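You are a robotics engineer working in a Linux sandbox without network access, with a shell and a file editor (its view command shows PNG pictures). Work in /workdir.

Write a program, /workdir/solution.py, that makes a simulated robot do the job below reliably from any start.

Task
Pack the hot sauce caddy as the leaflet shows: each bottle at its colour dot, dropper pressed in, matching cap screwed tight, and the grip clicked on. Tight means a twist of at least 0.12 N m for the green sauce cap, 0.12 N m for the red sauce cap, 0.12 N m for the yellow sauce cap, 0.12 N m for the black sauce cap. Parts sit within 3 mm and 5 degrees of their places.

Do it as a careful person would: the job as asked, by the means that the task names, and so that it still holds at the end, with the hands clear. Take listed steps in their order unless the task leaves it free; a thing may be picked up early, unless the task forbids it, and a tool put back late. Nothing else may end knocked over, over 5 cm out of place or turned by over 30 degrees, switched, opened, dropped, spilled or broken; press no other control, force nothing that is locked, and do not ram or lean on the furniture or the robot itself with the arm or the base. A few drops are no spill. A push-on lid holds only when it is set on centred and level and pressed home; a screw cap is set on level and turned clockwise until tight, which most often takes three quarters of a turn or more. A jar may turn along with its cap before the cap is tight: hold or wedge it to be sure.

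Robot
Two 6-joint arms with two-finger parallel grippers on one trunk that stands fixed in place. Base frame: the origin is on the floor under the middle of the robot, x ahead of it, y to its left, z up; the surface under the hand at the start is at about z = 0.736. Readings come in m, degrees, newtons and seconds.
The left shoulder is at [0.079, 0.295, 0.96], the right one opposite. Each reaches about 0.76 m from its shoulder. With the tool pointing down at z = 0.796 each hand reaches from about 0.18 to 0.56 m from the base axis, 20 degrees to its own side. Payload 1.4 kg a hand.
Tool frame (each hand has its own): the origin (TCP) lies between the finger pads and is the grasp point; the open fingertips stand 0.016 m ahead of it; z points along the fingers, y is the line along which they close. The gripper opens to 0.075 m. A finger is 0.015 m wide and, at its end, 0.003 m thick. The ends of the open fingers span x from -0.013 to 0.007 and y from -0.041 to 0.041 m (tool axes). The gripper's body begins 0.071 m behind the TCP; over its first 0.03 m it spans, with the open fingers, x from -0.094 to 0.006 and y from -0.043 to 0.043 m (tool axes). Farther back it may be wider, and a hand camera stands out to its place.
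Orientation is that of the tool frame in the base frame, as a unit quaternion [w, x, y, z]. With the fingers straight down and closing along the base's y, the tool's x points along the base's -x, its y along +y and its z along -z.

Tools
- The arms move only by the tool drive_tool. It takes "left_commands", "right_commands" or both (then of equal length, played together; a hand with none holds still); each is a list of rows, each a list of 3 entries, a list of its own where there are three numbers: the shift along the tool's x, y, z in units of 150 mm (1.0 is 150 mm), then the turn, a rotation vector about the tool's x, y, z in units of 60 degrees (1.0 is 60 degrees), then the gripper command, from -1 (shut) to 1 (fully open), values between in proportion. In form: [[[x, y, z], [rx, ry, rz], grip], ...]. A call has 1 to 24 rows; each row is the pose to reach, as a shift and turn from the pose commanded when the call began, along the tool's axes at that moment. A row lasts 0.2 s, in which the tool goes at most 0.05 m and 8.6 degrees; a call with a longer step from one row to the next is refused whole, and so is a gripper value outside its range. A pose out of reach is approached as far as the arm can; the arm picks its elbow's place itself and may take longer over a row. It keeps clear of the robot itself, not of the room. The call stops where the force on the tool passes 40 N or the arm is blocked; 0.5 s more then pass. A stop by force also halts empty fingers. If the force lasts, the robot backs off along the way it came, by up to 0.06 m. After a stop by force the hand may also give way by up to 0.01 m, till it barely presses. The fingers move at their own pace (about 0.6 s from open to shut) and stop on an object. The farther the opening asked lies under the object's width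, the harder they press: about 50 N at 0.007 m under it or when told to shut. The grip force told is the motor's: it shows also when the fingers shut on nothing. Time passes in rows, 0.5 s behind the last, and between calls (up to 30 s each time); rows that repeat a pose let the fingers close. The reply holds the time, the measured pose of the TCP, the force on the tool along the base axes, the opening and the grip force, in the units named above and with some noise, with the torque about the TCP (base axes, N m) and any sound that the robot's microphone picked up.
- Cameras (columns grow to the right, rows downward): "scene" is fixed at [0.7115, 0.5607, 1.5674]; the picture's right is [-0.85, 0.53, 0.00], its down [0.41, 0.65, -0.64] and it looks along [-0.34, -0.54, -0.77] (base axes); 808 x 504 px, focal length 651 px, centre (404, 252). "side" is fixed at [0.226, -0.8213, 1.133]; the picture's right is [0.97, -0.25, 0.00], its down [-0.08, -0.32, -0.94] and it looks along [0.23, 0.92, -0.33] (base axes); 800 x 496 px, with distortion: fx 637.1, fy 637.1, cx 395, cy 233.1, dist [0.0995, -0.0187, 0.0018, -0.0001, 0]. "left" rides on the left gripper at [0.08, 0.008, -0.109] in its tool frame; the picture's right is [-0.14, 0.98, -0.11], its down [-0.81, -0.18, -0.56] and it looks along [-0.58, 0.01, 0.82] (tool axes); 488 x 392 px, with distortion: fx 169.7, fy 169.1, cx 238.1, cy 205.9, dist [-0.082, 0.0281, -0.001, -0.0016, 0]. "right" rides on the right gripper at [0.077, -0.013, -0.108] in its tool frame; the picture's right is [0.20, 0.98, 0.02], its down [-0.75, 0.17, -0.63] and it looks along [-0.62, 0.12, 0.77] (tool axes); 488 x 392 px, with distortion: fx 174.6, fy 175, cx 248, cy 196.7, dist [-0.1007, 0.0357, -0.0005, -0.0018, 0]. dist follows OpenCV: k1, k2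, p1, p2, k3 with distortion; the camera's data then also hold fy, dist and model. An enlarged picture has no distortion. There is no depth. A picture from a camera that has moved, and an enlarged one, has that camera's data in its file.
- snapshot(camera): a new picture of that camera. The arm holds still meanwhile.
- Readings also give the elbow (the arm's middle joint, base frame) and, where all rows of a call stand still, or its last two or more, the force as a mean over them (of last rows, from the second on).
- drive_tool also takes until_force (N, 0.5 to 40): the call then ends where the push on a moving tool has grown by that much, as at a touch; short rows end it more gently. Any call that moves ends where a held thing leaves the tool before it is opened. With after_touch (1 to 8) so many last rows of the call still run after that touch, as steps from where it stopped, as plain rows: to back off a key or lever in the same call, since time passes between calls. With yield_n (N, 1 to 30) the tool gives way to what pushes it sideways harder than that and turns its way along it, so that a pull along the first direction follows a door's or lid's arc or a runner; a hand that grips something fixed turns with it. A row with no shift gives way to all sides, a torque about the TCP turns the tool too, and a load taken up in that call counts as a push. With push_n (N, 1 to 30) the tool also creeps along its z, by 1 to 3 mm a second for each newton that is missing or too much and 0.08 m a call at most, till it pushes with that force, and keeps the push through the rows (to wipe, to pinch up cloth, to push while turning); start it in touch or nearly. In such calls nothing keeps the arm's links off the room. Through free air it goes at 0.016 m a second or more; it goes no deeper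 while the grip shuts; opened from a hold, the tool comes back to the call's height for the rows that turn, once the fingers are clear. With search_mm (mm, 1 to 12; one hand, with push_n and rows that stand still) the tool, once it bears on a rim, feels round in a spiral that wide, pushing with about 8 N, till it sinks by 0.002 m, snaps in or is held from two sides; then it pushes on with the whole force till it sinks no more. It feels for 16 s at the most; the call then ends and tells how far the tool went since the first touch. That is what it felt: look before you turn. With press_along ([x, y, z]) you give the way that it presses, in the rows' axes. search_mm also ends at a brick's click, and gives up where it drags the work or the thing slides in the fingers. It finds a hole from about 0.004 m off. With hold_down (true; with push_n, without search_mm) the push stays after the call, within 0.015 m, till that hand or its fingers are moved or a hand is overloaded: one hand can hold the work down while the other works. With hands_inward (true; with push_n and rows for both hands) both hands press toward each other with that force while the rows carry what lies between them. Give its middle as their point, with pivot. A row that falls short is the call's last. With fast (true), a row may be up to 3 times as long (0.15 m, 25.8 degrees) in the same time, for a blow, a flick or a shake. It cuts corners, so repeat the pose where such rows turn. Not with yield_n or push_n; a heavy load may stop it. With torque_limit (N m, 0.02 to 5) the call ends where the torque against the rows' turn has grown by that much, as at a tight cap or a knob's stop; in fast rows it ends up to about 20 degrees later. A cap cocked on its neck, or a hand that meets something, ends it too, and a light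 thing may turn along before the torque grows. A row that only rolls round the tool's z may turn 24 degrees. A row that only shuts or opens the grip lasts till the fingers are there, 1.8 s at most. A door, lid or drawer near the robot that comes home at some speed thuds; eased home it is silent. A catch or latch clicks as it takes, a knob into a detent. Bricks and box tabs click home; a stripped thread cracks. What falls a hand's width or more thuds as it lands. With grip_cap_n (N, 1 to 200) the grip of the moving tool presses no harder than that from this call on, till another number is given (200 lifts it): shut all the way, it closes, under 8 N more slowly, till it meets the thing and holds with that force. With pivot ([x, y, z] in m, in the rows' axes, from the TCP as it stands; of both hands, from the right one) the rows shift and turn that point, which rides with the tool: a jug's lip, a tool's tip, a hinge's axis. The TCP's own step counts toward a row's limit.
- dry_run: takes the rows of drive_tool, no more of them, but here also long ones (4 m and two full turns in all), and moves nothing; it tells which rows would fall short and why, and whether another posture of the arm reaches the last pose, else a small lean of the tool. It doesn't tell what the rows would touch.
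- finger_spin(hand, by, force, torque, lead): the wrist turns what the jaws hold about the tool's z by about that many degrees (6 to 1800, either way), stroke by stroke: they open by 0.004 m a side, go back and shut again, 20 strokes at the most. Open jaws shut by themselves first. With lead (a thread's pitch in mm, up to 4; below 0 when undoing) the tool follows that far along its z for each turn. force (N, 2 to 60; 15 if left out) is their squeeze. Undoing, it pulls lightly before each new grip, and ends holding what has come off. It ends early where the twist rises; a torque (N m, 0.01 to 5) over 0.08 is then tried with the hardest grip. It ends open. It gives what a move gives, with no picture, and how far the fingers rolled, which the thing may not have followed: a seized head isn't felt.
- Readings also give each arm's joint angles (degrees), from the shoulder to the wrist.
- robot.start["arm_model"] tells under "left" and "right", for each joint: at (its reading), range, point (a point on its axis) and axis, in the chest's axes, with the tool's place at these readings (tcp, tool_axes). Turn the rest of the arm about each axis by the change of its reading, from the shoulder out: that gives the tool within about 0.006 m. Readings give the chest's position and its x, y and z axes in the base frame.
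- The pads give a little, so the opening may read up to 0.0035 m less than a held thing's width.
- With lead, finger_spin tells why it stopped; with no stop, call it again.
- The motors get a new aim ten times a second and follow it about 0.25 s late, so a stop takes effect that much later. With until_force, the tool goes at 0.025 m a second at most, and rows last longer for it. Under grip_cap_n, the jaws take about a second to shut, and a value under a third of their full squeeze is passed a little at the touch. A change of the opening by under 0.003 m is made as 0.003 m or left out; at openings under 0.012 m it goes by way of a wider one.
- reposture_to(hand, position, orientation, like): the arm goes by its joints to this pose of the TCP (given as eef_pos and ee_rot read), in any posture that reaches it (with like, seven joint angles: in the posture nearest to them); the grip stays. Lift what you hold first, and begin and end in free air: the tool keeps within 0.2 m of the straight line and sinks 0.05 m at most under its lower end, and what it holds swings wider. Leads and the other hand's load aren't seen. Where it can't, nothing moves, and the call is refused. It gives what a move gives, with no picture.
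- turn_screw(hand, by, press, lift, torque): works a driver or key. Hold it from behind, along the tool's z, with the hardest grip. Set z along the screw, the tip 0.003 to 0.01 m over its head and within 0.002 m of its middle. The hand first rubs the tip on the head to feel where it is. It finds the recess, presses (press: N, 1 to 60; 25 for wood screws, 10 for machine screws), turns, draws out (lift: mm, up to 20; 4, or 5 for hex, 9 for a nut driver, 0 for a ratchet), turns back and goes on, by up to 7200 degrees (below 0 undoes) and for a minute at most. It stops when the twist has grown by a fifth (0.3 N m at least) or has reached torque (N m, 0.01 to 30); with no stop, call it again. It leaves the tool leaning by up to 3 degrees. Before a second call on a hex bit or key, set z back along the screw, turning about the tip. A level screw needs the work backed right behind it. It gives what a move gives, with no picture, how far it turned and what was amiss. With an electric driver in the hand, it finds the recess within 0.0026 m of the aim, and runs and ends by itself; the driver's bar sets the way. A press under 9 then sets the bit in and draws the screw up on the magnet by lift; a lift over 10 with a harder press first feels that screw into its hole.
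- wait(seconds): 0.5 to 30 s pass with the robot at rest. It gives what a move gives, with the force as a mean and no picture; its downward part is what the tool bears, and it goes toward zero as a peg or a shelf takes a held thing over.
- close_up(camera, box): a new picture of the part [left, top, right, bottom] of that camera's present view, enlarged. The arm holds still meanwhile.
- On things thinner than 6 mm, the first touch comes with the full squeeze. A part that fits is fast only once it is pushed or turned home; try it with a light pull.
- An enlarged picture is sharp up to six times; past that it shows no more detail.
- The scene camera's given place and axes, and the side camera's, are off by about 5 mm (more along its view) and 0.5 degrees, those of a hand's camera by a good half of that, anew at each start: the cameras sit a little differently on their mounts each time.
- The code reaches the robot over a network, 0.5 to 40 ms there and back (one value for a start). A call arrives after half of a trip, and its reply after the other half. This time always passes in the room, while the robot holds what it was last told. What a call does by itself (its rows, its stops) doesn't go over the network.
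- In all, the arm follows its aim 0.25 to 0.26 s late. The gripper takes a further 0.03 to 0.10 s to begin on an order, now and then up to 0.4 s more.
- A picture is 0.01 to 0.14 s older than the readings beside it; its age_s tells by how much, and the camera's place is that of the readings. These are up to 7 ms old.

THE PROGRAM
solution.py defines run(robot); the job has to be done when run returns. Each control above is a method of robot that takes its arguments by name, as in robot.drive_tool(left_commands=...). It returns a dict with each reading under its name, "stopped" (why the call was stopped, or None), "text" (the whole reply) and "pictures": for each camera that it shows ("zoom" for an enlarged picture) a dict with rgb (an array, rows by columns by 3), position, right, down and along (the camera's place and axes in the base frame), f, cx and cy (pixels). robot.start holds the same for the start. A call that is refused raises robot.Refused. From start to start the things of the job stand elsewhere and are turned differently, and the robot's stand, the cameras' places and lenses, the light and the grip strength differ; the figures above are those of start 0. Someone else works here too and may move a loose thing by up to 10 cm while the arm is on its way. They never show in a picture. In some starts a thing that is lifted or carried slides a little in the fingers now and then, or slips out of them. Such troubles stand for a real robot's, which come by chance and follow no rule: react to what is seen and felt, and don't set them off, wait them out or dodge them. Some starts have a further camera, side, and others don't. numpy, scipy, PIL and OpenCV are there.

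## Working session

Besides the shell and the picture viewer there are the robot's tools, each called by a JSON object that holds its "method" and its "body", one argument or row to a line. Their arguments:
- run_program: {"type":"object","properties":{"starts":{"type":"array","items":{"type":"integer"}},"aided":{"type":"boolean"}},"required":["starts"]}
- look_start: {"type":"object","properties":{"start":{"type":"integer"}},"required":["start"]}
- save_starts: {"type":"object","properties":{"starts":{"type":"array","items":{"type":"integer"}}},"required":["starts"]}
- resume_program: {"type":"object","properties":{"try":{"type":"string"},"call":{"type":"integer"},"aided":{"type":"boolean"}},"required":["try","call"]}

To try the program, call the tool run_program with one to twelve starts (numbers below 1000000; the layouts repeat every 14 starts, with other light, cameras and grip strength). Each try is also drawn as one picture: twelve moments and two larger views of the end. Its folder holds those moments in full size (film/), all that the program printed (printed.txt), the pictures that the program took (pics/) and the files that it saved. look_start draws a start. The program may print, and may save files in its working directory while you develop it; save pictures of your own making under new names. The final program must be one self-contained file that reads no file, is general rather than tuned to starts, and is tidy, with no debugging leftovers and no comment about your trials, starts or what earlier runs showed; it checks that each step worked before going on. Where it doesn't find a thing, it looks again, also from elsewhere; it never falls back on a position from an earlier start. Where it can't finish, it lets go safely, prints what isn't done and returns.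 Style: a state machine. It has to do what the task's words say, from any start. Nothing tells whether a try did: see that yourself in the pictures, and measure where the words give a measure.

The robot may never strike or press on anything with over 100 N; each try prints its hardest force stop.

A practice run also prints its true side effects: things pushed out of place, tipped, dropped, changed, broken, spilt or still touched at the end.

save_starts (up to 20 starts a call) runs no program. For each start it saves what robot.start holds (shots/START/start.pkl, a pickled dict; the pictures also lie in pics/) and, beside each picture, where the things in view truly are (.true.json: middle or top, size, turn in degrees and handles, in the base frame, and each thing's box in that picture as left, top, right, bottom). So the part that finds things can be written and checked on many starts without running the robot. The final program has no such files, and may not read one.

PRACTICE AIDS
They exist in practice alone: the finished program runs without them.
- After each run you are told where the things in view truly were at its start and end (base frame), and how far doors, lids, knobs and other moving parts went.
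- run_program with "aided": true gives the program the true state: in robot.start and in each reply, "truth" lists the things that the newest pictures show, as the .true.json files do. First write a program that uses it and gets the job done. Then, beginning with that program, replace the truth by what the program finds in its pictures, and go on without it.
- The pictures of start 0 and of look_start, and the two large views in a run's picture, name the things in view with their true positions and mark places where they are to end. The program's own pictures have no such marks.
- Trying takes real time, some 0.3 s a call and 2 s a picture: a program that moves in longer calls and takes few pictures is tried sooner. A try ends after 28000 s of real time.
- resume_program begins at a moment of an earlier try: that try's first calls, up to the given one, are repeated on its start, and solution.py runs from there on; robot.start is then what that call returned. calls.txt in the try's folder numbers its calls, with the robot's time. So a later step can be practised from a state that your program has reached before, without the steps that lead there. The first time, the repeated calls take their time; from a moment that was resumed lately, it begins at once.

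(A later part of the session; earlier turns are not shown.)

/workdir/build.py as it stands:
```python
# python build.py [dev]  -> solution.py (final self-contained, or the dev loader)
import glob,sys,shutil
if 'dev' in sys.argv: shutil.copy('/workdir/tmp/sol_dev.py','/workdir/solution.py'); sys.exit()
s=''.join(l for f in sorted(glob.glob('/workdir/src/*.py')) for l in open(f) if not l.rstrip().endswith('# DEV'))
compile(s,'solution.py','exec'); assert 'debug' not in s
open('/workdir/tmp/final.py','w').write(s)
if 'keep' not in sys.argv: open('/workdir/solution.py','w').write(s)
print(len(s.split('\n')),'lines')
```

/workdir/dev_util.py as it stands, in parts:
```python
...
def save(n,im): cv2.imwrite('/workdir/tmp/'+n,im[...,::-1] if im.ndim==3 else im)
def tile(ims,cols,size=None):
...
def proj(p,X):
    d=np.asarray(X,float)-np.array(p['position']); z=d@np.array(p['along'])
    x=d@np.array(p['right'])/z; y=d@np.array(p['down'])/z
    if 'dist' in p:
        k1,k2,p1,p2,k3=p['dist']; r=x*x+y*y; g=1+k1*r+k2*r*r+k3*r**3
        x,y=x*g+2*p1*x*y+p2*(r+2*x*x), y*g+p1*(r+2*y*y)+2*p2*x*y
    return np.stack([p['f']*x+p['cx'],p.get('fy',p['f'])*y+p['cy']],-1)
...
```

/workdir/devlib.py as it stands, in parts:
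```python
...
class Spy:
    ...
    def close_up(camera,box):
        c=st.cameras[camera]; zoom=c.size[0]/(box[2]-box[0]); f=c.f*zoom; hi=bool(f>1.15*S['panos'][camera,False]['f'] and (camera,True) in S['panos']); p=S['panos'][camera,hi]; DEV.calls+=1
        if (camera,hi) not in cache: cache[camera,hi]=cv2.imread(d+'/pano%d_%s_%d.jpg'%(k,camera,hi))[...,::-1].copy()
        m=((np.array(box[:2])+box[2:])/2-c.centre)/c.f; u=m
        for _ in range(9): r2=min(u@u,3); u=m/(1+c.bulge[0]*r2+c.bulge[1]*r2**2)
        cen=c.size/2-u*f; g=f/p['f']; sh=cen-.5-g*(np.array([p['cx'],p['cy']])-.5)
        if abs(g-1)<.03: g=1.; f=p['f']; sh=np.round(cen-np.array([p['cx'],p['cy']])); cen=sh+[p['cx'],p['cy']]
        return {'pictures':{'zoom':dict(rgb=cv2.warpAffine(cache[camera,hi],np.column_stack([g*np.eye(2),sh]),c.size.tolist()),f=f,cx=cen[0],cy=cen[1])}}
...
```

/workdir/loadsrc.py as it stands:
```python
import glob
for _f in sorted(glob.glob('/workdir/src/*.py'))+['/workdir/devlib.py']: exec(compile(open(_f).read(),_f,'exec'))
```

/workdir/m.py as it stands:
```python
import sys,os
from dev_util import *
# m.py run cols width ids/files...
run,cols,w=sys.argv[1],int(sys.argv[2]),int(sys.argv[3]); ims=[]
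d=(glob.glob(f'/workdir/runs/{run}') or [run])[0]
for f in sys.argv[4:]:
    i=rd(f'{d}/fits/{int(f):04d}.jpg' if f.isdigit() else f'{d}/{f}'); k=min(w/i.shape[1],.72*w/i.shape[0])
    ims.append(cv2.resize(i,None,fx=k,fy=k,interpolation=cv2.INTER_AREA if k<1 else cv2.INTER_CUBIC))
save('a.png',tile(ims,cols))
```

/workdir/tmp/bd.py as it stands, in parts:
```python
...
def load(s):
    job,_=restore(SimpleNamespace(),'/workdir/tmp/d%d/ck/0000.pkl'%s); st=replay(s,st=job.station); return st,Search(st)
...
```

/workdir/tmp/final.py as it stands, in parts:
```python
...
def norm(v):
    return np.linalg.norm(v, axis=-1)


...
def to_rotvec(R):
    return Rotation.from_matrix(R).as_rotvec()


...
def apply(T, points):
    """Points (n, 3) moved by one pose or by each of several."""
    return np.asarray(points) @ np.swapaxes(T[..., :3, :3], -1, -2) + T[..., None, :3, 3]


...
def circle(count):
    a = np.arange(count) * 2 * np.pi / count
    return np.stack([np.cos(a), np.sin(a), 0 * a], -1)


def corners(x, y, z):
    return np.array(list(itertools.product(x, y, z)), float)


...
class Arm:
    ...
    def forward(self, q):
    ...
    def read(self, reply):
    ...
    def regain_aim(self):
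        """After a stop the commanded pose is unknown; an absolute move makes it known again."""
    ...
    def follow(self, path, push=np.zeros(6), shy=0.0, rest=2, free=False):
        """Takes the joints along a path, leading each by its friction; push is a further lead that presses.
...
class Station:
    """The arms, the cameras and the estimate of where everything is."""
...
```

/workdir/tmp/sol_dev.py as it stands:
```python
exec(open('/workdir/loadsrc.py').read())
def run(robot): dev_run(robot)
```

```bash
cd /workdir && sed -n '308,314p' runs/032_start10/calls.txt | cut -c1-150; cat > solution.py <<'E'
exec(open('/workdir/loadsrc.py').read())
def run(robot):
    def pics(n):
        for cam in ('side','scene','left','right'):
            try: p=robot.snapshot(camera=cam)['pictures'][cam]
            except Exception as e: continue
            import dev_util
            uv=dev_util.proj(p,[.63,-.045,.92]); d=norm(np.array(p['position'])-[.63,-.045,.92]); w=max(p['f']*.06/d,p['rgb'].shape[1]/12); h=w*p['rgb'].shape[0]/p['rgb'].shape[1]
            z=robot.close_up(camera=cam,box=[int(uv[0]-w),int(uv[1]-h),int(uv[0]+w),int(uv[1]+h)])['pictures']['zoom']; cv2.imwrite('%s_%s.png'%(n,cam),z['rgb'][...,::-1])
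    sys.path.append('/workdir'); pics('a')
    for g in (52,46,40,30):
        r=robot.drive_tool(right_commands=[[[0,0,0],[0,0,0],2*g/75-1]]*4); print(g,r['right_finger_gap'],r['right_grasp_force'])
        if g==46: pics('b')
    pics('c')
E
```

```text
308 144.1 s drive_tool
309 145.0 s drive_tool
310 146.0 s drive_tool
311 146.9 s drive_tool
312 148.4 s drive_tool
313 150.0 s wait
314 150.9 s drive_tool
```

{"method": "resume_program", "body": {
  "try": "032_start10",
  "call": 311
}}

```text
start 10: the program ran to its end; ended at 154 s after 28 calls; force stops 0; side effects: none; picture: runs/033_start10/film.png
truly, at the start (base frame, m): sauce caddy middle [0.512, 0.14, 0.774], turned 168.0 degrees; low divider middle [0.564, -0.069, 0.78], turned 110.0 degrees; tall divider middle [0.63, -0.045, 0.844], turned 110.0 degrees; green sauce bottle middle [0.568, 0.345, 0.826], turned 142.0 degrees; red sauce bottle middle [0.567, 0.424, 0.826], turned 114.0 degrees; yellow sauce bottle middle [0.456, 0.439, 0.826], turned -75.0 degrees; black sauce bottle middle [0.472, 0.321, 0.826], turned -104.0 degrees; caddy grip middle [0.481, -0.112, 0.769], turned -57.0 degrees; dropper insert middle [0.435, -0.059, 0.766], turned -170.0 degrees; green sauce cap middle [0.341, 0.333, 0.772], turned 126.0 degrees; dropper insert middle [0.532, -0.082, 0.765], turned 69.0 degrees; red sauce cap middle [0.36, 0.553, 0.762], turned 36.0 degrees; dropper insert middle [0.387, -0.023, 0.765], turned -25.0 degrees; yellow sauce cap middle [0.362, 0.297, 0.772], turned 19.0 degrees; black sauce cap middle [0.393, 0.407, 0.772], turned 157.0 degrees; bottle board middle [0.471, 0.4, 0.752], turned -85.0 degrees
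truly, at the end (base frame, m): sauce caddy middle [0.389, 0.103, 0.774], turned 180.0 degrees; low divider middle [0.389, 0.104, 0.777], turned 90.0 degrees; tall divider middle [0.63, -0.045, 0.844], turned 110.0 degrees; green sauce bottle middle [0.568, 0.345, 0.826], turned 142.0 degrees; red sauce bottle middle [0.567, 0.424, 0.826], turned 114.0 degrees; yellow sauce bottle middle [0.456, 0.439, 0.826], turned -75.0 degrees; black sauce bottle middle [0.472, 0.321, 0.826], turned -104.0 degrees; caddy grip middle [0.481, -0.112, 0.769], turned -57.0 degrees; dropper insert middle [0.435, -0.059, 0.766], turned -170.0 degrees; green sauce cap middle [0.341, 0.333, 0.772], turned 126.0 degrees; dropper insert middle [0.532, -0.082, 0.765], turned 69.0 degrees; red sauce cap middle [0.36, 0.553, 0.762], turned 36.0 degrees; dropper insert middle [0.387, -0.023, 0.765], turned -25.0 degrees; yellow sauce cap middle [0.362, 0.297, 0.772], turned 19.0 degrees; dropper insert middle [0.67, -0.069, 0.765], turned 113.0 degrees; black sauce cap middle [0.393, 0.407, 0.772], turned 157.0 degrees
52 0.052 0.0
46 0.046 0.0
40 0.04 0.1
30 0.03 0.1
```

```bash
cd /workdir && python build.py dev; python m.py 033_start10 3 420 a_side.png a_scene.png a_left.png c_side.png c_scene.png c_left.png; ./L 032_start10 300 312 200 -f | grep fit
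```

```text
[300] fit low divider x2 5 #179 le 0.85/0.6 d1.3 #180 ri 0.90/0.4 d1.3 #181 sc 0.92/0.5 d1.3 #182 si 0.92/0.5 d1.3
[306] fit tall divider x2 5 #183 le 0.88/0.8 d2.7 #184 ri !0.21/0.8 d0.3 #185 sc 0.67/0.6 d0.2 #186 si 0.91/0.7 d0.3
```

View /workdir/tmp/a.png

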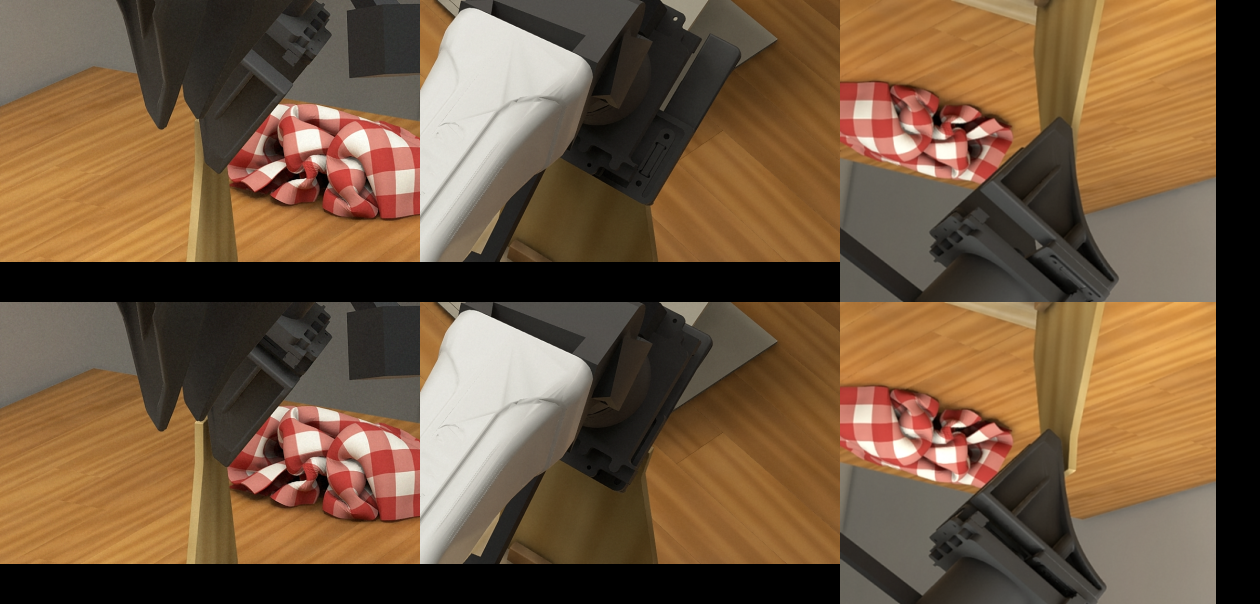

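```bash
cd /workdir && ./L 032_start1 142 180 200 -f | grep "fit\|TEXT"; ./L 032_start3 136 160 200 -f | grep fit; ./L 032_start10 180 300 200 -f | grep fit | cut -c1-130 | tail -12; python m.py 032_start10 3 460 184 185 $(./L 032_start10 416 431 200 -f | grep "fit tall" | grep -o "#[0-9]* ri" | tr -dc '0-9\n' | tail -1)
```

```text
[149] fit tall divider x2 17 #82 le 0.95/0.8 d2.3 #83 ri 0.94/1.0 d3.3 #84 sc 0.97/1.0 d1.5 #85 si 0.94/1.0 d0.9
[159] fit tall divider x2 18 #86 le 0.96/0.9 d2.0 #87 ri 0.94/0.9 d1.1 #88 sc 0.94/0.8 d2.0 #89 si 0.89/0.8 d1.8
[164] fit tall divider x2 1 #90 le 0.89/0.7 d0.2 #91 ri 0.93/1.0 d0.4 #92 sc 0.90/0.7 d0.2 #93 si 0.93/0.7 d0.3
[170] TEXT heard: thud
[176] fit tall divider x2 0 #94 le !0.22/0.9 d0.0 #95 ri !0.13/1.0 d0.0 #96 sc !0.10/0.9 d0.0 #97 si !0.19/1.0 d0.0
[180] fit tall divider x2 0 #98 le !0.25/0.9 d0.0 #99 ri !0.13/1.0 d0.0 #100 sc !0.08/0.9 d0.0 #101 si !0.20/1.0 d0.0
[142] fit tall divider x2 14 #81 le 0.91/0.9 d0.6 #82 ri 0.95/1.0 d4.1 #83 sc 0.94/0.9 d0.6 #84 si 0.93/0.9 d0.6
[150] fit tall divider x2 61 #85 le 0.84/0.9 d11.6 #86 ri 0.90/1.0 d11.5 #87 sc 0.93/0.7 d10.9 #88 si 0.92/0.8 d11.6
[155] fit tall divider x2 3 #89 le 0.80/0.8 d0.5 #90 ri 0.98/1.0 d0.8 #91 sc 0.91/0.9 d0.5 #92 si 0.89/0.8 d0.5
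[210] fit caddy x2 19 #135 le 0.94/0.9 d5.6 #136 ri 0.96/1.0 d1.5 #137 sc 0.96/0.7 d0.3 #138 si 0.93/0.8 d0.2
[223] fit caddy x2 8 #139 le 0.94/0.7 d0.1 #140 ri 0.95/0.8 d1.3 #141 sc 0.90/0.5 d1.3 #142 si 0.92/0.7 d1.4
[228] fit caddy x2 11 #143 le 0.95/0.8 d0.2 #144 ri 0.94/0.7 d2.0 #145 sc 0.80/0.4 d2.0 #146 si 0.93/0.8 d1.7
[241] fit caddy x2 31 #147 le 0.97/0.9 d9.5 #148 ri 0.96/0.9 d10.8 #149 sc 0.90/0.5 d10.7 #150 si 0.96/0.9 d10.2
[251] fit low divider x2 9 #151 le 0.97/1.0 d2.8 #152 ri 0.74/0.3 d1.3 #153 sc 0.83/0.5 d0.1 #154 si 0.93/0.8 d0.2
[262] fit low divider x2 7 #155 le 0.81/0.5 d0.8 #156 ri 0.68/0.3 d2.1 #157 sc 0.92/0.5 d2.2 #158 si 0.92/0.7 d2.0
[267] fit caddy x2 7 #159 le 0.96/0.8 d0.9 #160 ri 0.97/1.0 d0.6 #161 sc 0.97/0.9 d0.5 #162 si 0.96/0.9 d0.5
[271] fit low divider x2 3 #163 le 0.91/0.6 d1.2 #164 ri 0.86/0.6 d1.3 #165 sc 0.91/0.5 d1.3 #166 si 0.93/0.7 d1.1
[278] fit caddy x2 5 #167 le 0.96/0.9 d0.5 #168 ri 0.97/0.9 d0.1 #169 sc 0.96/0.8 d0.1 #170 si 0.92/0.9 d0.2
[282] fit low divider x2 1 #171 le 0.89/0.5 d0.2 #172 ri 0.92/0.5 d0.3 #173 sc 0.92/0.5 d0.3 #174 si 0.93/0.7 d0.3
[296] fit caddy x2 1 #175 le 0.97/0.9 d0.9 #176 ri 0.96/0.9 d0.8 #177 sc 0.96/0.8 d0.8 #178 si 0.91/0.9 d0.8
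[300] fit low divider x2 5 #179 le 0.85/0.6 d1.3 #180 ri 0.90/0.4 d1.3 #181 sc 0.92/0.5 d1.3 #182 si 0.92/0.5 d1.3
```

View /workdir/tmp/a.png

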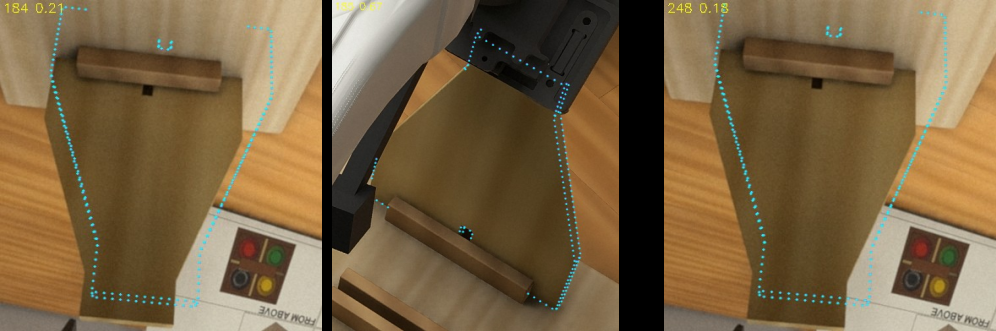

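```bash
cd /workdir && cat > mv.py <<'E'
import pickle,sys,numpy as np
np.set_printoptions(precision=1,suppress=True,linewidth=200,floatmode='fixed')
def moves(run):
    f=open('/workdir/runs/%s/moves.pkl'%run,'rb'); out=[]
    while True:
        try: out.append(pickle.load(f))
        except EOFError: return out
if __name__=='__main__':
    D=np.pi/180; F=lambda v,p=1:' '.join('%.*f'%(p,x) for x in v)
    for m in moves(sys.argv[1]):
        if int(sys.argv[2])<=m['call']<=int(sys.argv[3]):
            print(m['call'],m['side'][0],m['who'][:6],'q',F(m['q']/D),'| want',F((m['path'][-1]-m['start'])/D),'| miss',F((m['q']-m['path'][-1])/D),'| F',F(m['force'],0))
E
python mv.py 032_start10 301 311; echo; n=$(grep -m1 TROUBLE runs/032_start4/log.txt | sed 's/\[\([0-9]*\).*/\1/'); python mv.py 032_start4 $((n-13)) $n; echo;  python mv.py 032_start7 2190 2202; echo; n=$(grep -m1 TROUBLE runs/032_start12/log.txt | sed 's/\[\([0-9]*\).*/\1/'); python mv.py 032_start12 $((n-8)) $n
```

```text
301 l travel q -8.6 -5.3 90.6 63.4 73.0 -22.3 | want -29.1 -26.6 -27.1 43.4 24.0 38.3 | miss 0.1 -0.4 0.3 -0.3 0.2 0.0 | F 0 -0 -2
302 r travel q 25.4 54.9 31.0 50.2 92.0 6.8 | want 30.4 41.9 -53.9 -22.0 11.5 37.9 | miss 0.3 0.3 0.2 0.5 -0.1 -0.1 | F -5 -3 -2
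307 r glide q 24.8 54.0 36.7 44.8 92.2 6.9 | want -0.6 -0.9 5.4 -5.7 0.2 -0.0 | miss -0.0 0.0 0.3 0.3 0.0 0.1 | F 6 3 1
308 r glide q 25.0 52.3 45.9 37.0 92.0 6.7 | want 0.0 -1.8 8.8 -7.6 -0.2 -0.2 | miss 0.2 0.1 0.4 -0.2 -0.0 -0.1 | F 6 3 1
309 r settle q 25.0 52.1 46.2 36.9 92.0 6.7 | want 0.0 -0.3 0.0 -0.2 0.0 0.0 | miss 0.0 0.1 0.2 0.1 0.0 0.0 | F 3 2 -0
310 r settle q 25.0 52.3 45.4 36.8 92.1 6.7 | want 0.0 0.0 -0.4 0.0 0.0 0.0 | miss 0.0 0.2 -0.4 -0.0 0.1 0.0 | F -3 -1 -2
311 r settle q 25.1 52.3 45.5 37.5 92.2 6.7 | want 0.0 0.0 0.0 0.6 0.0 0.0 | miss 0.0 -0.0 0.1 0.1 0.1 0.0 | F -1 -1 -0

893 r travel q -8.5 -5.6 92.1 62.6 73.2 -22.0 | want -48.3 -28.5 14.1 -7.1 -24.1 -57.4 | miss 0.2 -0.4 0.1 0.2 0.4 0.3 | F 2 -0 2
894 l travel q 41.8 13.9 128.9 23.3 101.9 43.8 | want 44.7 4.8 41.2 -47.3 14.2 66.1 | miss -0.1 0.0 0.1 -0.2 -0.0 -0.3 | F 0 0 1
899 l glide q 42.2 17.1 130.7 18.6 100.9 44.2 | want 0.2 3.2 1.5 -4.6 -0.9 0.4 | miss 0.2 0.0 0.3 -0.0 -0.1 -0.0 | F -0 1 1
900 l glide q 41.9 18.6 131.4 16.4 101.3 44.2 | want -0.5 4.4 1.3 -6.0 0.3 0.0 | miss 0.2 -2.9 -0.6 3.7 0.1 -0.0 | F -0 -1 1
901 l settle q 41.9 18.8 131.4 16.2 101.0 44.1 | want -0.2 2.9 0.6 -3.7 -0.2 0.0 | miss 0.1 -2.7 -0.6 3.6 -0.1 -0.1 | F -0 -0 2
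902 l settle q 41.7 18.7 131.5 16.5 101.2 44.1 | want -0.1 2.7 0.6 -3.6 0.2 0.0 | miss 0.0 -2.8 -0.6 3.8 0.0 -0.0 | F -1 -1 1
903 l settle q 41.9 18.7 131.6 16.8 101.1 44.1 | want -0.0 2.8 0.6 -3.8 -0.0 0.0 | miss 0.2 -2.8 -0.5 4.2 -0.1 -0.0 | F 1 0 0
904 l settle q 42.0 18.7 131.6 17.5 101.1 44.1 | want -0.0 2.8 0.5 -4.2 0.0 0.0 | miss 0.1 -2.8 -0.5 4.9 0.1 -0.0 | F 1 0 1
905 l settle q 42.0 18.6 131.7 18.4 101.2 44.3 | want -0.0 2.8 0.5 -4.9 0.0 0.1 | miss 0.0 -2.9 -0.4 5.8 0.0 0.1 | F 1 -2 1
906 l settle q 41.7 18.7 131.7 18.6 101.2 44.0 | want -0.3 2.9 0.4 -5.8 0.0 -0.2 | miss 0.0 -2.8 -0.4 6.0 0.0 -0.1 | F 1 -0 -1

2191 r settle q 41.5 42.0 49.9 80.9 97.8 39.5 | want 0.0 0.0 0.0 0.0 0.0 -0.2 | miss -0.1 0.1 0.0 -0.0 -0.0 0.1 | F 0 1 1
2192 r settle q 41.5 42.1 49.9 81.0 97.8 39.5 | want 0.0 0.0 0.0 0.0 0.0 -0.1 | miss -0.0 0.1 -0.1 0.1 0.0 0.0 | F -2 -2 -2
2193 r settle q 41.5 42.1 49.9 81.2 97.8 39.5 | want 0.0 0.0 0.0 0.1 0.0 0.0 | miss -0.0 -0.0 0.0 0.1 0.0 0.0 | F -2 -2 -1
2194 r settle q 41.5 42.1 49.1 81.2 97.8 39.5 | want 0.0 0.0 0.0 -0.2 0.0 0.0 | miss -0.0 -0.0 -0.7 0.2 -0.0 0.1 | F -0 -1 -0
2195 r settle q 41.5 42.1 50.3 80.8 97.8 39.6 | want 0.0 0.1 0.6 0.0 0.0 0.0 | miss -0.0 -0.1 0.6 -0.4 -0.0 -0.0 | F 0 1 1
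2196 r settle q 41.5 42.0 50.1 80.8 97.8 39.6 | want 0.0 -0.3 0.0 -0.1 0.0 0.0 | miss -0.0 0.2 -0.2 0.1 0.0 -0.0 | F 0 -1 -1
2197 r settle q 41.4 41.5 50.1 80.7 97.8 39.5 | want 0.0 -0.1 0.0 0.0 0.0 0.0 | miss -0.1 -0.3 0.0 -0.1 -0.0 -0.0 | F 3 3 0
2198 r settle q 41.5 41.7 50.1 80.8 97.7 39.6 | want 0.0 0.4 0.0 0.1 -0.1 0.1 | miss 0.0 -0.2 0.0 -0.1 -0.0 -0.0 | F -2 -2 0
2199 r settle q 41.5 42.1 50.2 80.8 97.8 39.3 | want 0.0 0.2 0.0 0.0 0.0 -0.2 | miss 0.0 0.2 0.0 -0.0 0.1 -0.0 | F -3 -1 -1
2200 r settle q 41.5 41.5 50.2 80.4 97.8 39.3 | want 0.0 -0.2 0.0 0.0 0.0 0.0 | miss 0.0 -0.3 0.0 -0.3 0.0 -0.1 | F 4 3 1
2201 r settle q 41.5 41.5 50.8 80.3 97.8 39.6 | want 0.0 0.1 0.4 0.0 0.0 0.3 | miss -0.0 -0.1 0.3 -0.1 -0.0 0.1 | F -0 0 1
2202 r settle q 41.5 41.5 49.6 80.5 98.0 40.0 | want 0.0 -0.1 0.0 0.0 0.1 0.2 | miss 0.0 0.1 -1.2 0.2 0.1 0.2 | F -2 -1 -1

1257 r glide q 12.6 57.4 99.9 49.9 7.0 64.6 | want 0.5 3.5 -0.8 -3.2 -1.0 0.4 | miss -0.5 1.5 -2.3 3.1 0.8 -2.2 | F -2 1 2
1258 r glide q 12.7 61.7 100.3 46.6 6.7 64.7 | want 0.5 2.9 0.8 -6.2 -0.8 2.2 | miss -0.4 1.4 -0.4 2.9 0.5 -2.0 | F -1 1 1
1259 r settle q 12.8 61.6 99.5 49.2 6.4 62.6 | want 0.4 -1.5 0.4 -2.9 -0.5 2.0 | miss -0.3 1.4 -1.2 5.5 0.3 -4.1 | F -1 -1 -2
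1260 r settle q 12.9 61.6 99.5 50.0 6.3 61.8 | want 0.4 -1.4 1.2 -5.5 -0.3 4.1 | miss -0.3 1.4 -1.2 6.3 0.2 -4.9 | F -1 -0 -1
1261 r settle q 13.1 60.5 101.2 44.9 5.7 65.6 | want 0.3 -1.4 1.2 -6.3 -0.2 4.9 | miss -0.0 0.3 0.5 1.1 -0.4 -1.2 | F 1 -1 -2
1262 r settle q 13.2 60.3 99.1 43.6 5.8 66.6 | want 0.0 -0.3 -0.5 -1.1 0.5 1.2 | miss 0.1 0.1 -1.5 -0.2 -0.4 -0.2 | F 2 -1 -2
1263 r settle q 12.9 60.3 101.2 44.9 6.1 67.2 | want -0.3 -0.1 1.5 0.2 0.4 0.2 | miss -0.0 0.1 0.5 1.1 -0.2 0.5 | F 1 -0 -2
1264 r settle q 13.2 60.3 99.4 44.9 6.3 64.2 | want 0.3 -0.1 -0.6 -1.2 0.2 -0.6 | miss 0.0 0.1 -1.3 1.2 0.0 -2.4 | F 0 -0 -1
```

```bash
cd /workdir && cat runs/032_start*/log.txt | grep "TEXT\|STOPPED" | sed 's/^\[[0-9]*\] //' | sed 's/[0-9.]\+/N/g' | sort | uniq -c | sort -rn | head; python - <<'E'
from mv import *
D=np.pi/180; F=lambda v,p=2:' '.join('%5.*f'%(p,x) for x in v)
for m in moves('032_start7'):
    if 2188<=m['call']<=2202: print(m['call'],'s',F(m['sense'][1:4],0),'| aim-start',F(((m['aim']-m['start'])/D)[1:4]),'| aim-q',F(((m['aim']-m['q'])/D)[1:4]),'| ex-',F(m['extra'][0,1:4]/D),'ex+',F(m['extra'][1,1:4]/D))
E
grep -h "  settle" runs/032_start*/log.txt | awk '{n=NF; c[n-3]++} END{for(k in c)print k,c[k]}' | sort -n | tr '\n' ';'
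```

```text
     18 TEXT heard: snap
      1 TEXT heard: thud
2191 s     0     0     0 | aim-start -0.35 -0.09 -0.28 | aim-q -0.41 -0.11 -0.27 | ex- -0.34  0.05 -0.20 ex+ -0.18 -0.13 -0.37
2192 s     0     0     0 | aim-start -0.35 -0.09 -0.28 | aim-q -0.40 -0.01 -0.33 | ex- -0.34  0.05 -0.20 ex+ -0.18 -0.13 -0.37
2193 s     0     0     1 | aim-start -0.35 -0.09  0.28 | aim-q -0.35 -0.11  0.05 | ex- -0.34  0.05 -0.20 ex+ -0.18 -0.13 -0.37
2194 s     0     0    -1 | aim-start -0.35 -0.09 -0.94 | aim-q -0.35  0.65 -0.90 | ex- -0.34  0.05 -0.20 ex+ -0.18 -0.13 -0.45
2195 s     1     1     0 | aim-start  1.14  1.14 -0.34 | aim-q  1.11 -0.01  0.02 | ex- -0.34  0.05 -0.23 ex+ -0.18 -0.13 -0.45
2196 s    -1     0    -1 | aim-start -2.10 -0.22 -0.89 | aim-q -1.99 -0.05 -0.89 | ex- -0.34  0.05 -0.23 ex+ -0.10 -0.39 -0.45
2197 s    -1     0     0 | aim-start -1.97 -0.22 -0.38 | aim-q -1.52 -0.25 -0.31 | ex- -0.41  0.05 -0.32 ex+ -0.10 -0.39 -0.45
2198 s     1     0     1 | aim-start  1.50 -0.22  0.24 | aim-q  1.37 -0.23  0.18 | ex- -0.26  0.05 -0.32 ex+ -0.10 -0.39 -0.45
2199 s     1     0     0 | aim-start  1.44 -0.22 -0.38 | aim-q  1.05 -0.23 -0.37 | ex- -0.26  0.05 -0.32 ex+ -0.03 -0.39 -0.45
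2200 s    -1     0     0 | aim-start -1.90 -0.22 -0.38 | aim-q -1.35 -0.25 -0.04 | ex- -0.26  0.05 -0.32 ex+ -0.12 -0.39 -0.45
2201 s     1     1     0 | aim-start  1.26  0.72 -0.38 | aim-q  1.24  0.05 -0.24 | ex- -0.11  0.05 -0.32 ex+ -0.12 -0.39 -0.45
2202 s    -1     0     0 | aim-start -1.61 -0.29 -0.38 | aim-q -1.59  0.91 -0.62 | ex- -0.11  0.05 -0.32 ex+ -0.04 -0.53 -0.45
1 101;2 83;3 58;4 104;5 15;6 41;7 2;8 8;9 8;10 2;11 2;12 12;
```

```bash
cd /workdir && python - <<'E'
from mv import *
import glob,os
D=np.pi/180
M=[dict(m,run=r) for r in [os.path.basename(d) for d in glob.glob('runs/032_*')] for m in moves(r)]
S=[m for m in M if m['who']=='settle' and len(m['path'])==1]
q=np.array([m['q'] for m in S])/D; e=np.array([m['q']-m['path'][-1] for m in S])/D
print(len(S))
for j,bins in((2,[20,40,50,60,70,80,100,120,150]),(3,[0,30,50,60,70,75,80,84,90]),(4,[0,10,20,40,70,110,180])):
    for a,b in zip(bins,bins[1:]):
        k=(q[:,j]>a)&(q[:,j]<=b)
        if k.sum(): print('j%d'%(j+1),a,b,k.sum(),'rms',' '.join('%.2f'%v for v in np.sqrt((e[k]**2).mean(0))),'big',(np.abs(e[k]).max(1)>.6).sum())
from collections import Counter
print(Counter((m['run'][9:],m['call']//100*100,m['side'][0],m['held'][-6:]) for m,x in zip(S,e) if abs(x).max()>.6))
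E
```

```text
1265
j3 20 40 44 rms 0.06 0.20 0.75 0.37 0.12 0.09 big 13
j3 40 50 146 rms 0.06 0.15 0.27 0.21 0.12 0.13 big 10
j3 50 60 309 rms 0.07 0.18 0.16 0.19 0.13 0.13 big 7
j3 60 70 334 rms 0.06 0.18 0.15 0.18 0.10 0.12 big 6
j3 70 80 238 rms 0.05 0.13 0.08 0.16 0.12 0.12 big 0
j3 80 100 101 rms 0.07 0.15 0.08 0.34 0.12 0.24 big 6
j3 100 120 82 rms 0.07 0.09 0.04 0.41 0.14 0.34 big 10
j3 120 150 11 rms 0.09 0.06 0.04 0.15 0.11 0.17 big 0
j4 0 30 79 rms 0.07 0.09 0.07 0.42 0.15 0.34 big 10
j4 30 50 214 rms 0.06 0.13 0.12 0.23 0.13 0.16 big 4
j4 50 60 265 rms 0.06 0.18 0.18 0.22 0.12 0.16 big 9
j4 60 70 257 rms 0.06 0.15 0.11 0.17 0.10 0.12 big 3
j4 70 75 157 rms 0.06 0.18 0.37 0.25 0.12 0.13 big 14
j4 75 80 157 rms 0.06 0.19 0.28 0.21 0.11 0.13 big 6
j4 80 84 125 rms 0.05 0.18 0.22 0.19 0.13 0.12 big 5
j4 84 90 10 rms 0.05 0.10 0.18 0.29 0.12 0.10 big 1
j5 10 20 30 rms 0.05 0.04 0.09 0.83 0.19 0.62 big 16
j5 40 70 108 rms 0.07 0.15 0.13 0.18 0.13 0.16 big 1
j5 70 110 1099 rms 0.06 0.17 0.22 0.20 0.12 0.13 big 35
j5 110 180 28 rms 0.04 0.11 0.07 0.13 0.11 0.11 big 0
Counter({('9', 1300, 'r', 'None'): 8, ('7', 800, 'r', 'None'): 5, ('9', 700, 'r', 'ropper'): 4, ('12', 900, 'l', 'None'): 3, ('12', 1800, 'r', 'None'): 3, ('12', 2200, 'r', 'grip'): 3, ('12', 1900, 'l', 'None'): 2, ('12', 2000, 'l', 'None'): 2, ('4', 700, 'r', 'ropper'): 2, ('0', 900, 'r', 'None'): 2, ('7', 1600, 'l', 'None'): 2, ('7', 1900, 'l', 'None'): 2, ('12', 200, 'r', 'None'): 1, ('12', 600, 'l', 'bottle'): 1, ('12', 1200, 'l', 'en cap'): 1, ('12', 1400, 'l', 'bottle'): 1, ('12', 1500, 'r', 'None'): 1, ('9', 300, 'r', 'bottle'): 1, ('9', 500, 'l', 'None'): 1, ('9', 1200, 'r', 'None'): 1, ('4', 300, 'l', 'bottle'): 1, ('4', 600, 'r', 'ropper'): 1, ('5', 200, 'r', 'ivider'): 1, ('7', 1200, 'r', 'None'):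 1, ('7', 2100, 'r', 'grip'): 1, ('7', 2200, 'r', 'grip'): 1})
```

```bash
cd /workdir && cat > solution.py <<'E'
exec(open('/workdir/loadsrc.py').read())
def run(robot):
    st=Station(robot); a=st.arms[0]; a.regain_aim(); out=open('out.txt','w')
    def dry(qs):
        rows=[[(T[:3,3]/.15).tolist(),(to_rotvec(T[:3,:3])/(60*DEG)).tolist(),0.2] for T in inv(a.forward(a.aim))@a.forward(np.array(qs))]
        t=time.time()
        try: r=robot.dry_run(left_commands=rows)
        except robot.Refused as e: print('refused',e,file=out); return
        print({k:v for k,v in r.items() if k not in('pictures',)},time.time()-t,file=out); return r
    q=np.array([41.7,21.5,132,12.7,101.2,44.1])*DEG
    dry([np.array([41.8,13.9,128.9,23.3,101.9,43.8])*DEG,q,q+np.array([0,4,1,-5,0,0])*DEG])
    st.estimator.P[:]=0
    a.follow(np.linspace(a.q,np.array([41.8,13.9,128.9,23.3,101.9,43.8])*DEG,20)[1:]); a.follow([q]*3); print(a.q/DEG,a.forward(a.q),file=out)
    r=robot.drive_tool(left_commands=[[[0,0,0.01],[0,0,0],1]]*2); print(r['text'],file=out)
    for c in('scene','side','right'): cv2.imwrite(c+'.png',robot.snapshot(camera=c)['pictures'][c]['rgb'][...,::-1])
E
```

```text
(no output)
```

{"method": "run_program", "body": {
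  "starts": [3],
  "aided": true
}}

```text
start 3: the program ran to its end; ended at 7 s after 8 calls; force stops 0; side effects: none; picture: runs/034_start3/film.png
truly, at the start (base frame, m): sauce caddy middle [0.524, 0.031, 0.76], turned -26.0 degrees; low divider middle [0.524, -0.172, 0.766], turned 81.0 degrees; tall divider middle [0.569, -0.164, 0.828], turned 83.0 degrees; green sauce bottle middle [0.513, 0.287, 0.81], turned 59.0 degrees; red sauce bottle middle [0.624, 0.279, 0.81], turned 135.0 degrees; yellow sauce bottle middle [0.584, 0.231, 0.81], turned 77.0 degrees; black sauce bottle middle [0.488, 0.204, 0.81], turned -177.0 degrees; caddy grip middle [0.452, -0.077, 0.755], turned 142.0 degrees; dropper insert middle [0.442, -0.253, 0.752], turned 44.0 degrees; green sauce cap middle [0.398, 0.306, 0.758], turned 20.0 degrees; dropper insert middle [0.364, -0.094, 0.742], turned 77.0 degrees; red sauce cap middle [0.483, 0.474, 0.748], turned 124.0 degrees; dropper insert middle [0.535, -0.289, 0.742], turned -43.0 degrees; yellow sauce cap middle [0.42, 0.226, 0.758], turned 83.0 degrees; dropper insert middle [0.633, -0.229, 0.742], turned 44.0 degrees; black sauce cap middle [0.413, 0.268, 0.758], turned -89.0 degrees
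truly, at the end (base frame, m): sauce caddy middle [0.524, 0.031, 0.76], turned -26.0 degrees; low divider middle [0.524, -0.172, 0.766], turned 81.0 degrees; tall divider middle [0.569, -0.164, 0.828], turned 83.0 degrees; green sauce bottle middle [0.513, 0.287, 0.81], turned 59.0 degrees; red sauce bottle middle [0.624, 0.279, 0.81], turned 135.0 degrees; yellow sauce bottle middle [0.584, 0.231, 0.81], turned 77.0 degrees; black sauce bottle middle [0.488, 0.204, 0.81], turned -177.0 degrees; caddy grip middle [0.452, -0.077, 0.755], turned 142.0 degrees; dropper insert middle [0.442, -0.253, 0.752], turned 44.0 degrees; green sauce cap middle [0.398, 0.306, 0.758], turned 20.0 degrees; dropper insert middle [0.364, -0.094, 0.742], turned 77.0 degrees; red sauce cap middle [0.483, 0.474, 0.748], turned 124.0 degrees; dropper insert middle [0.535, -0.289, 0.742], turned -43.0 degrees; yellow sauce cap middle [0.42, 0.226, 0.758], turned 83.0 degrees; dropper insert middle [0.633, -0.229, 0.742], turned 44.0 degrees; black sauce cap middle [0.413, 0.268, 0.758], turned -89.0 degrees
```

```bash
cd /workdir && python build.py dev; cut -c1-900 runs/034_start3/out.txt | grep -v "^right\|^chest"; python m.py 034_start3 3 460 scene.png side.png right.png
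```

```text
{'stopped': None, 'text': "left hand would fall short: row 2, 3 (row 2: the arm would meet the robot's body; short by 0.01 m and 0.0 degrees; no clear posture reaches the last pose from here; it does with the tool turned by [-11.0, 10.0, -4.0] degrees about the base axes)", 'left hand would fall short': "row 2, 3 (row 2: the arm would meet the robot's body; short by 0.01 m and 0.0 degrees; no clear posture reaches the last pose from here; it does with the tool turned by [-11.0, 10.0, -4.0] degrees about the base axes)", 'truth': [{'name': 'sauce caddy', 'centre': [0.524, 0.031, 0.76], 'size': [0.127, 0.115, 0.053], 'yaw': -26.0, 'tilt': 0, 'foot_top_z': [0.734, 0.787]}, {'name': 'low divider', 'centre': [0.524, -0.172, 0.766], 'size': [0.107, 0.006, 0.044], 'yaw': 81.0, 'tilt': 0, 'foot_top_z': [0.743, 0.788]}, {'name': 'tall divider', 'centre': [0.569, -0.164, 0.828], 'size': [0.118, 0.
[ 41.7  19.1 131.5  17.2 101.7  44.1] [[-1.0 -0.1  0.3  0.3]
 [-0.1  1.0  0.0  0.1]
 [-0.3 -0.0 -1.0  0.8]
 [ 0.0  0.0  0.0  1.0]]
time: 7.3
left_eef_pos: [0.2879, 0.1019, 0.7813]
left_ee_rot: [0.151, -0.032, 0.988, -0.002]
left_force: [0.1, -1.2, 1.4]
left_ft_torque: [0.05, 0.02, -0.03]
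left_finger_gap: 0.075
left_grasp_force: 0.1
left_joint angles: [41.7, 19.0, 0.0, 131.6, 16.4, 101.7, 44.1]
left_elbow: [0.1389, 0.2289, 1.21]
left joints allow a turn about the tool's z of: [130.0, -70.0]
```

View /workdir/tmp/a.png

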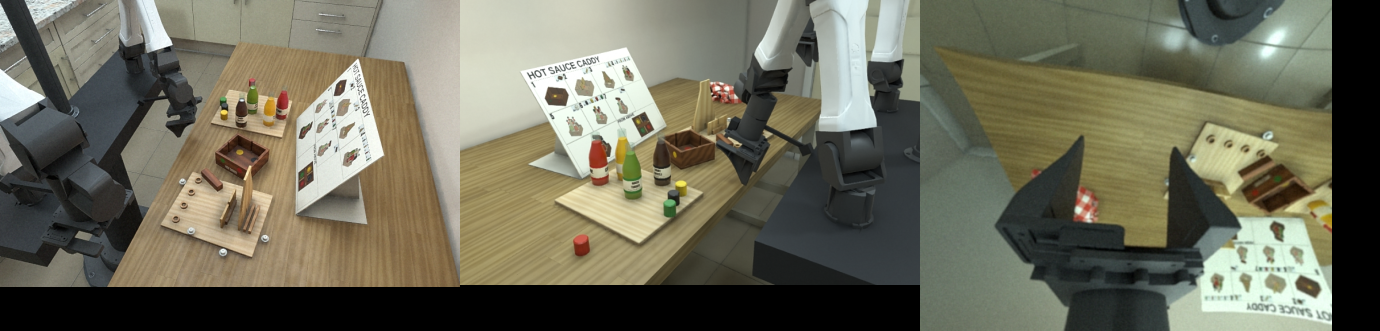

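```bash
cd /workdir && python - <<'E'
exec(open('/workdir/loadsrc.py').read())
from dev_util import *
ims=[]
for s,c in((3,'scene'),(0,'side'),(12,'scene'),(5,'side')):
    P=load(s)['pictures']
    if c not in P: continue
    p=P[c]; im=(255*(p['rgb']/255)**.6).astype(np.uint8); V=corners((-.12,.14),(-.38,.38),(.833,.893))
    for i,j in itertools.combinations(range(8),2):
        if (V[i]!=V[j]).sum()==1:
            for u in proj(p,np.linspace(V[i],V[j],40)):
                if abs(u).max()<3000: cv2.circle(im,tuple(int(x) for x in u),1,(255,255,0),-1)
    ims.append(im)
save('a.png',tile(ims,2,(640,400)))
st=Station(SimpleNamespace(start=load(3))); a=st.arms[0]
pts=apply(a.forward(np.array([41.7,19.0,131.6,16.4,101.7,44.1])*DEG),a.stalk.shape.vertices); print(pts[pts[:,0].argsort()[:4]]/MM)
E
```

```text
[[148.6 114.8 866.0]
 [149.5  88.8 864.8]
 [163.5 110.2 876.4]
 [163.9 114.3 887.0]]
```

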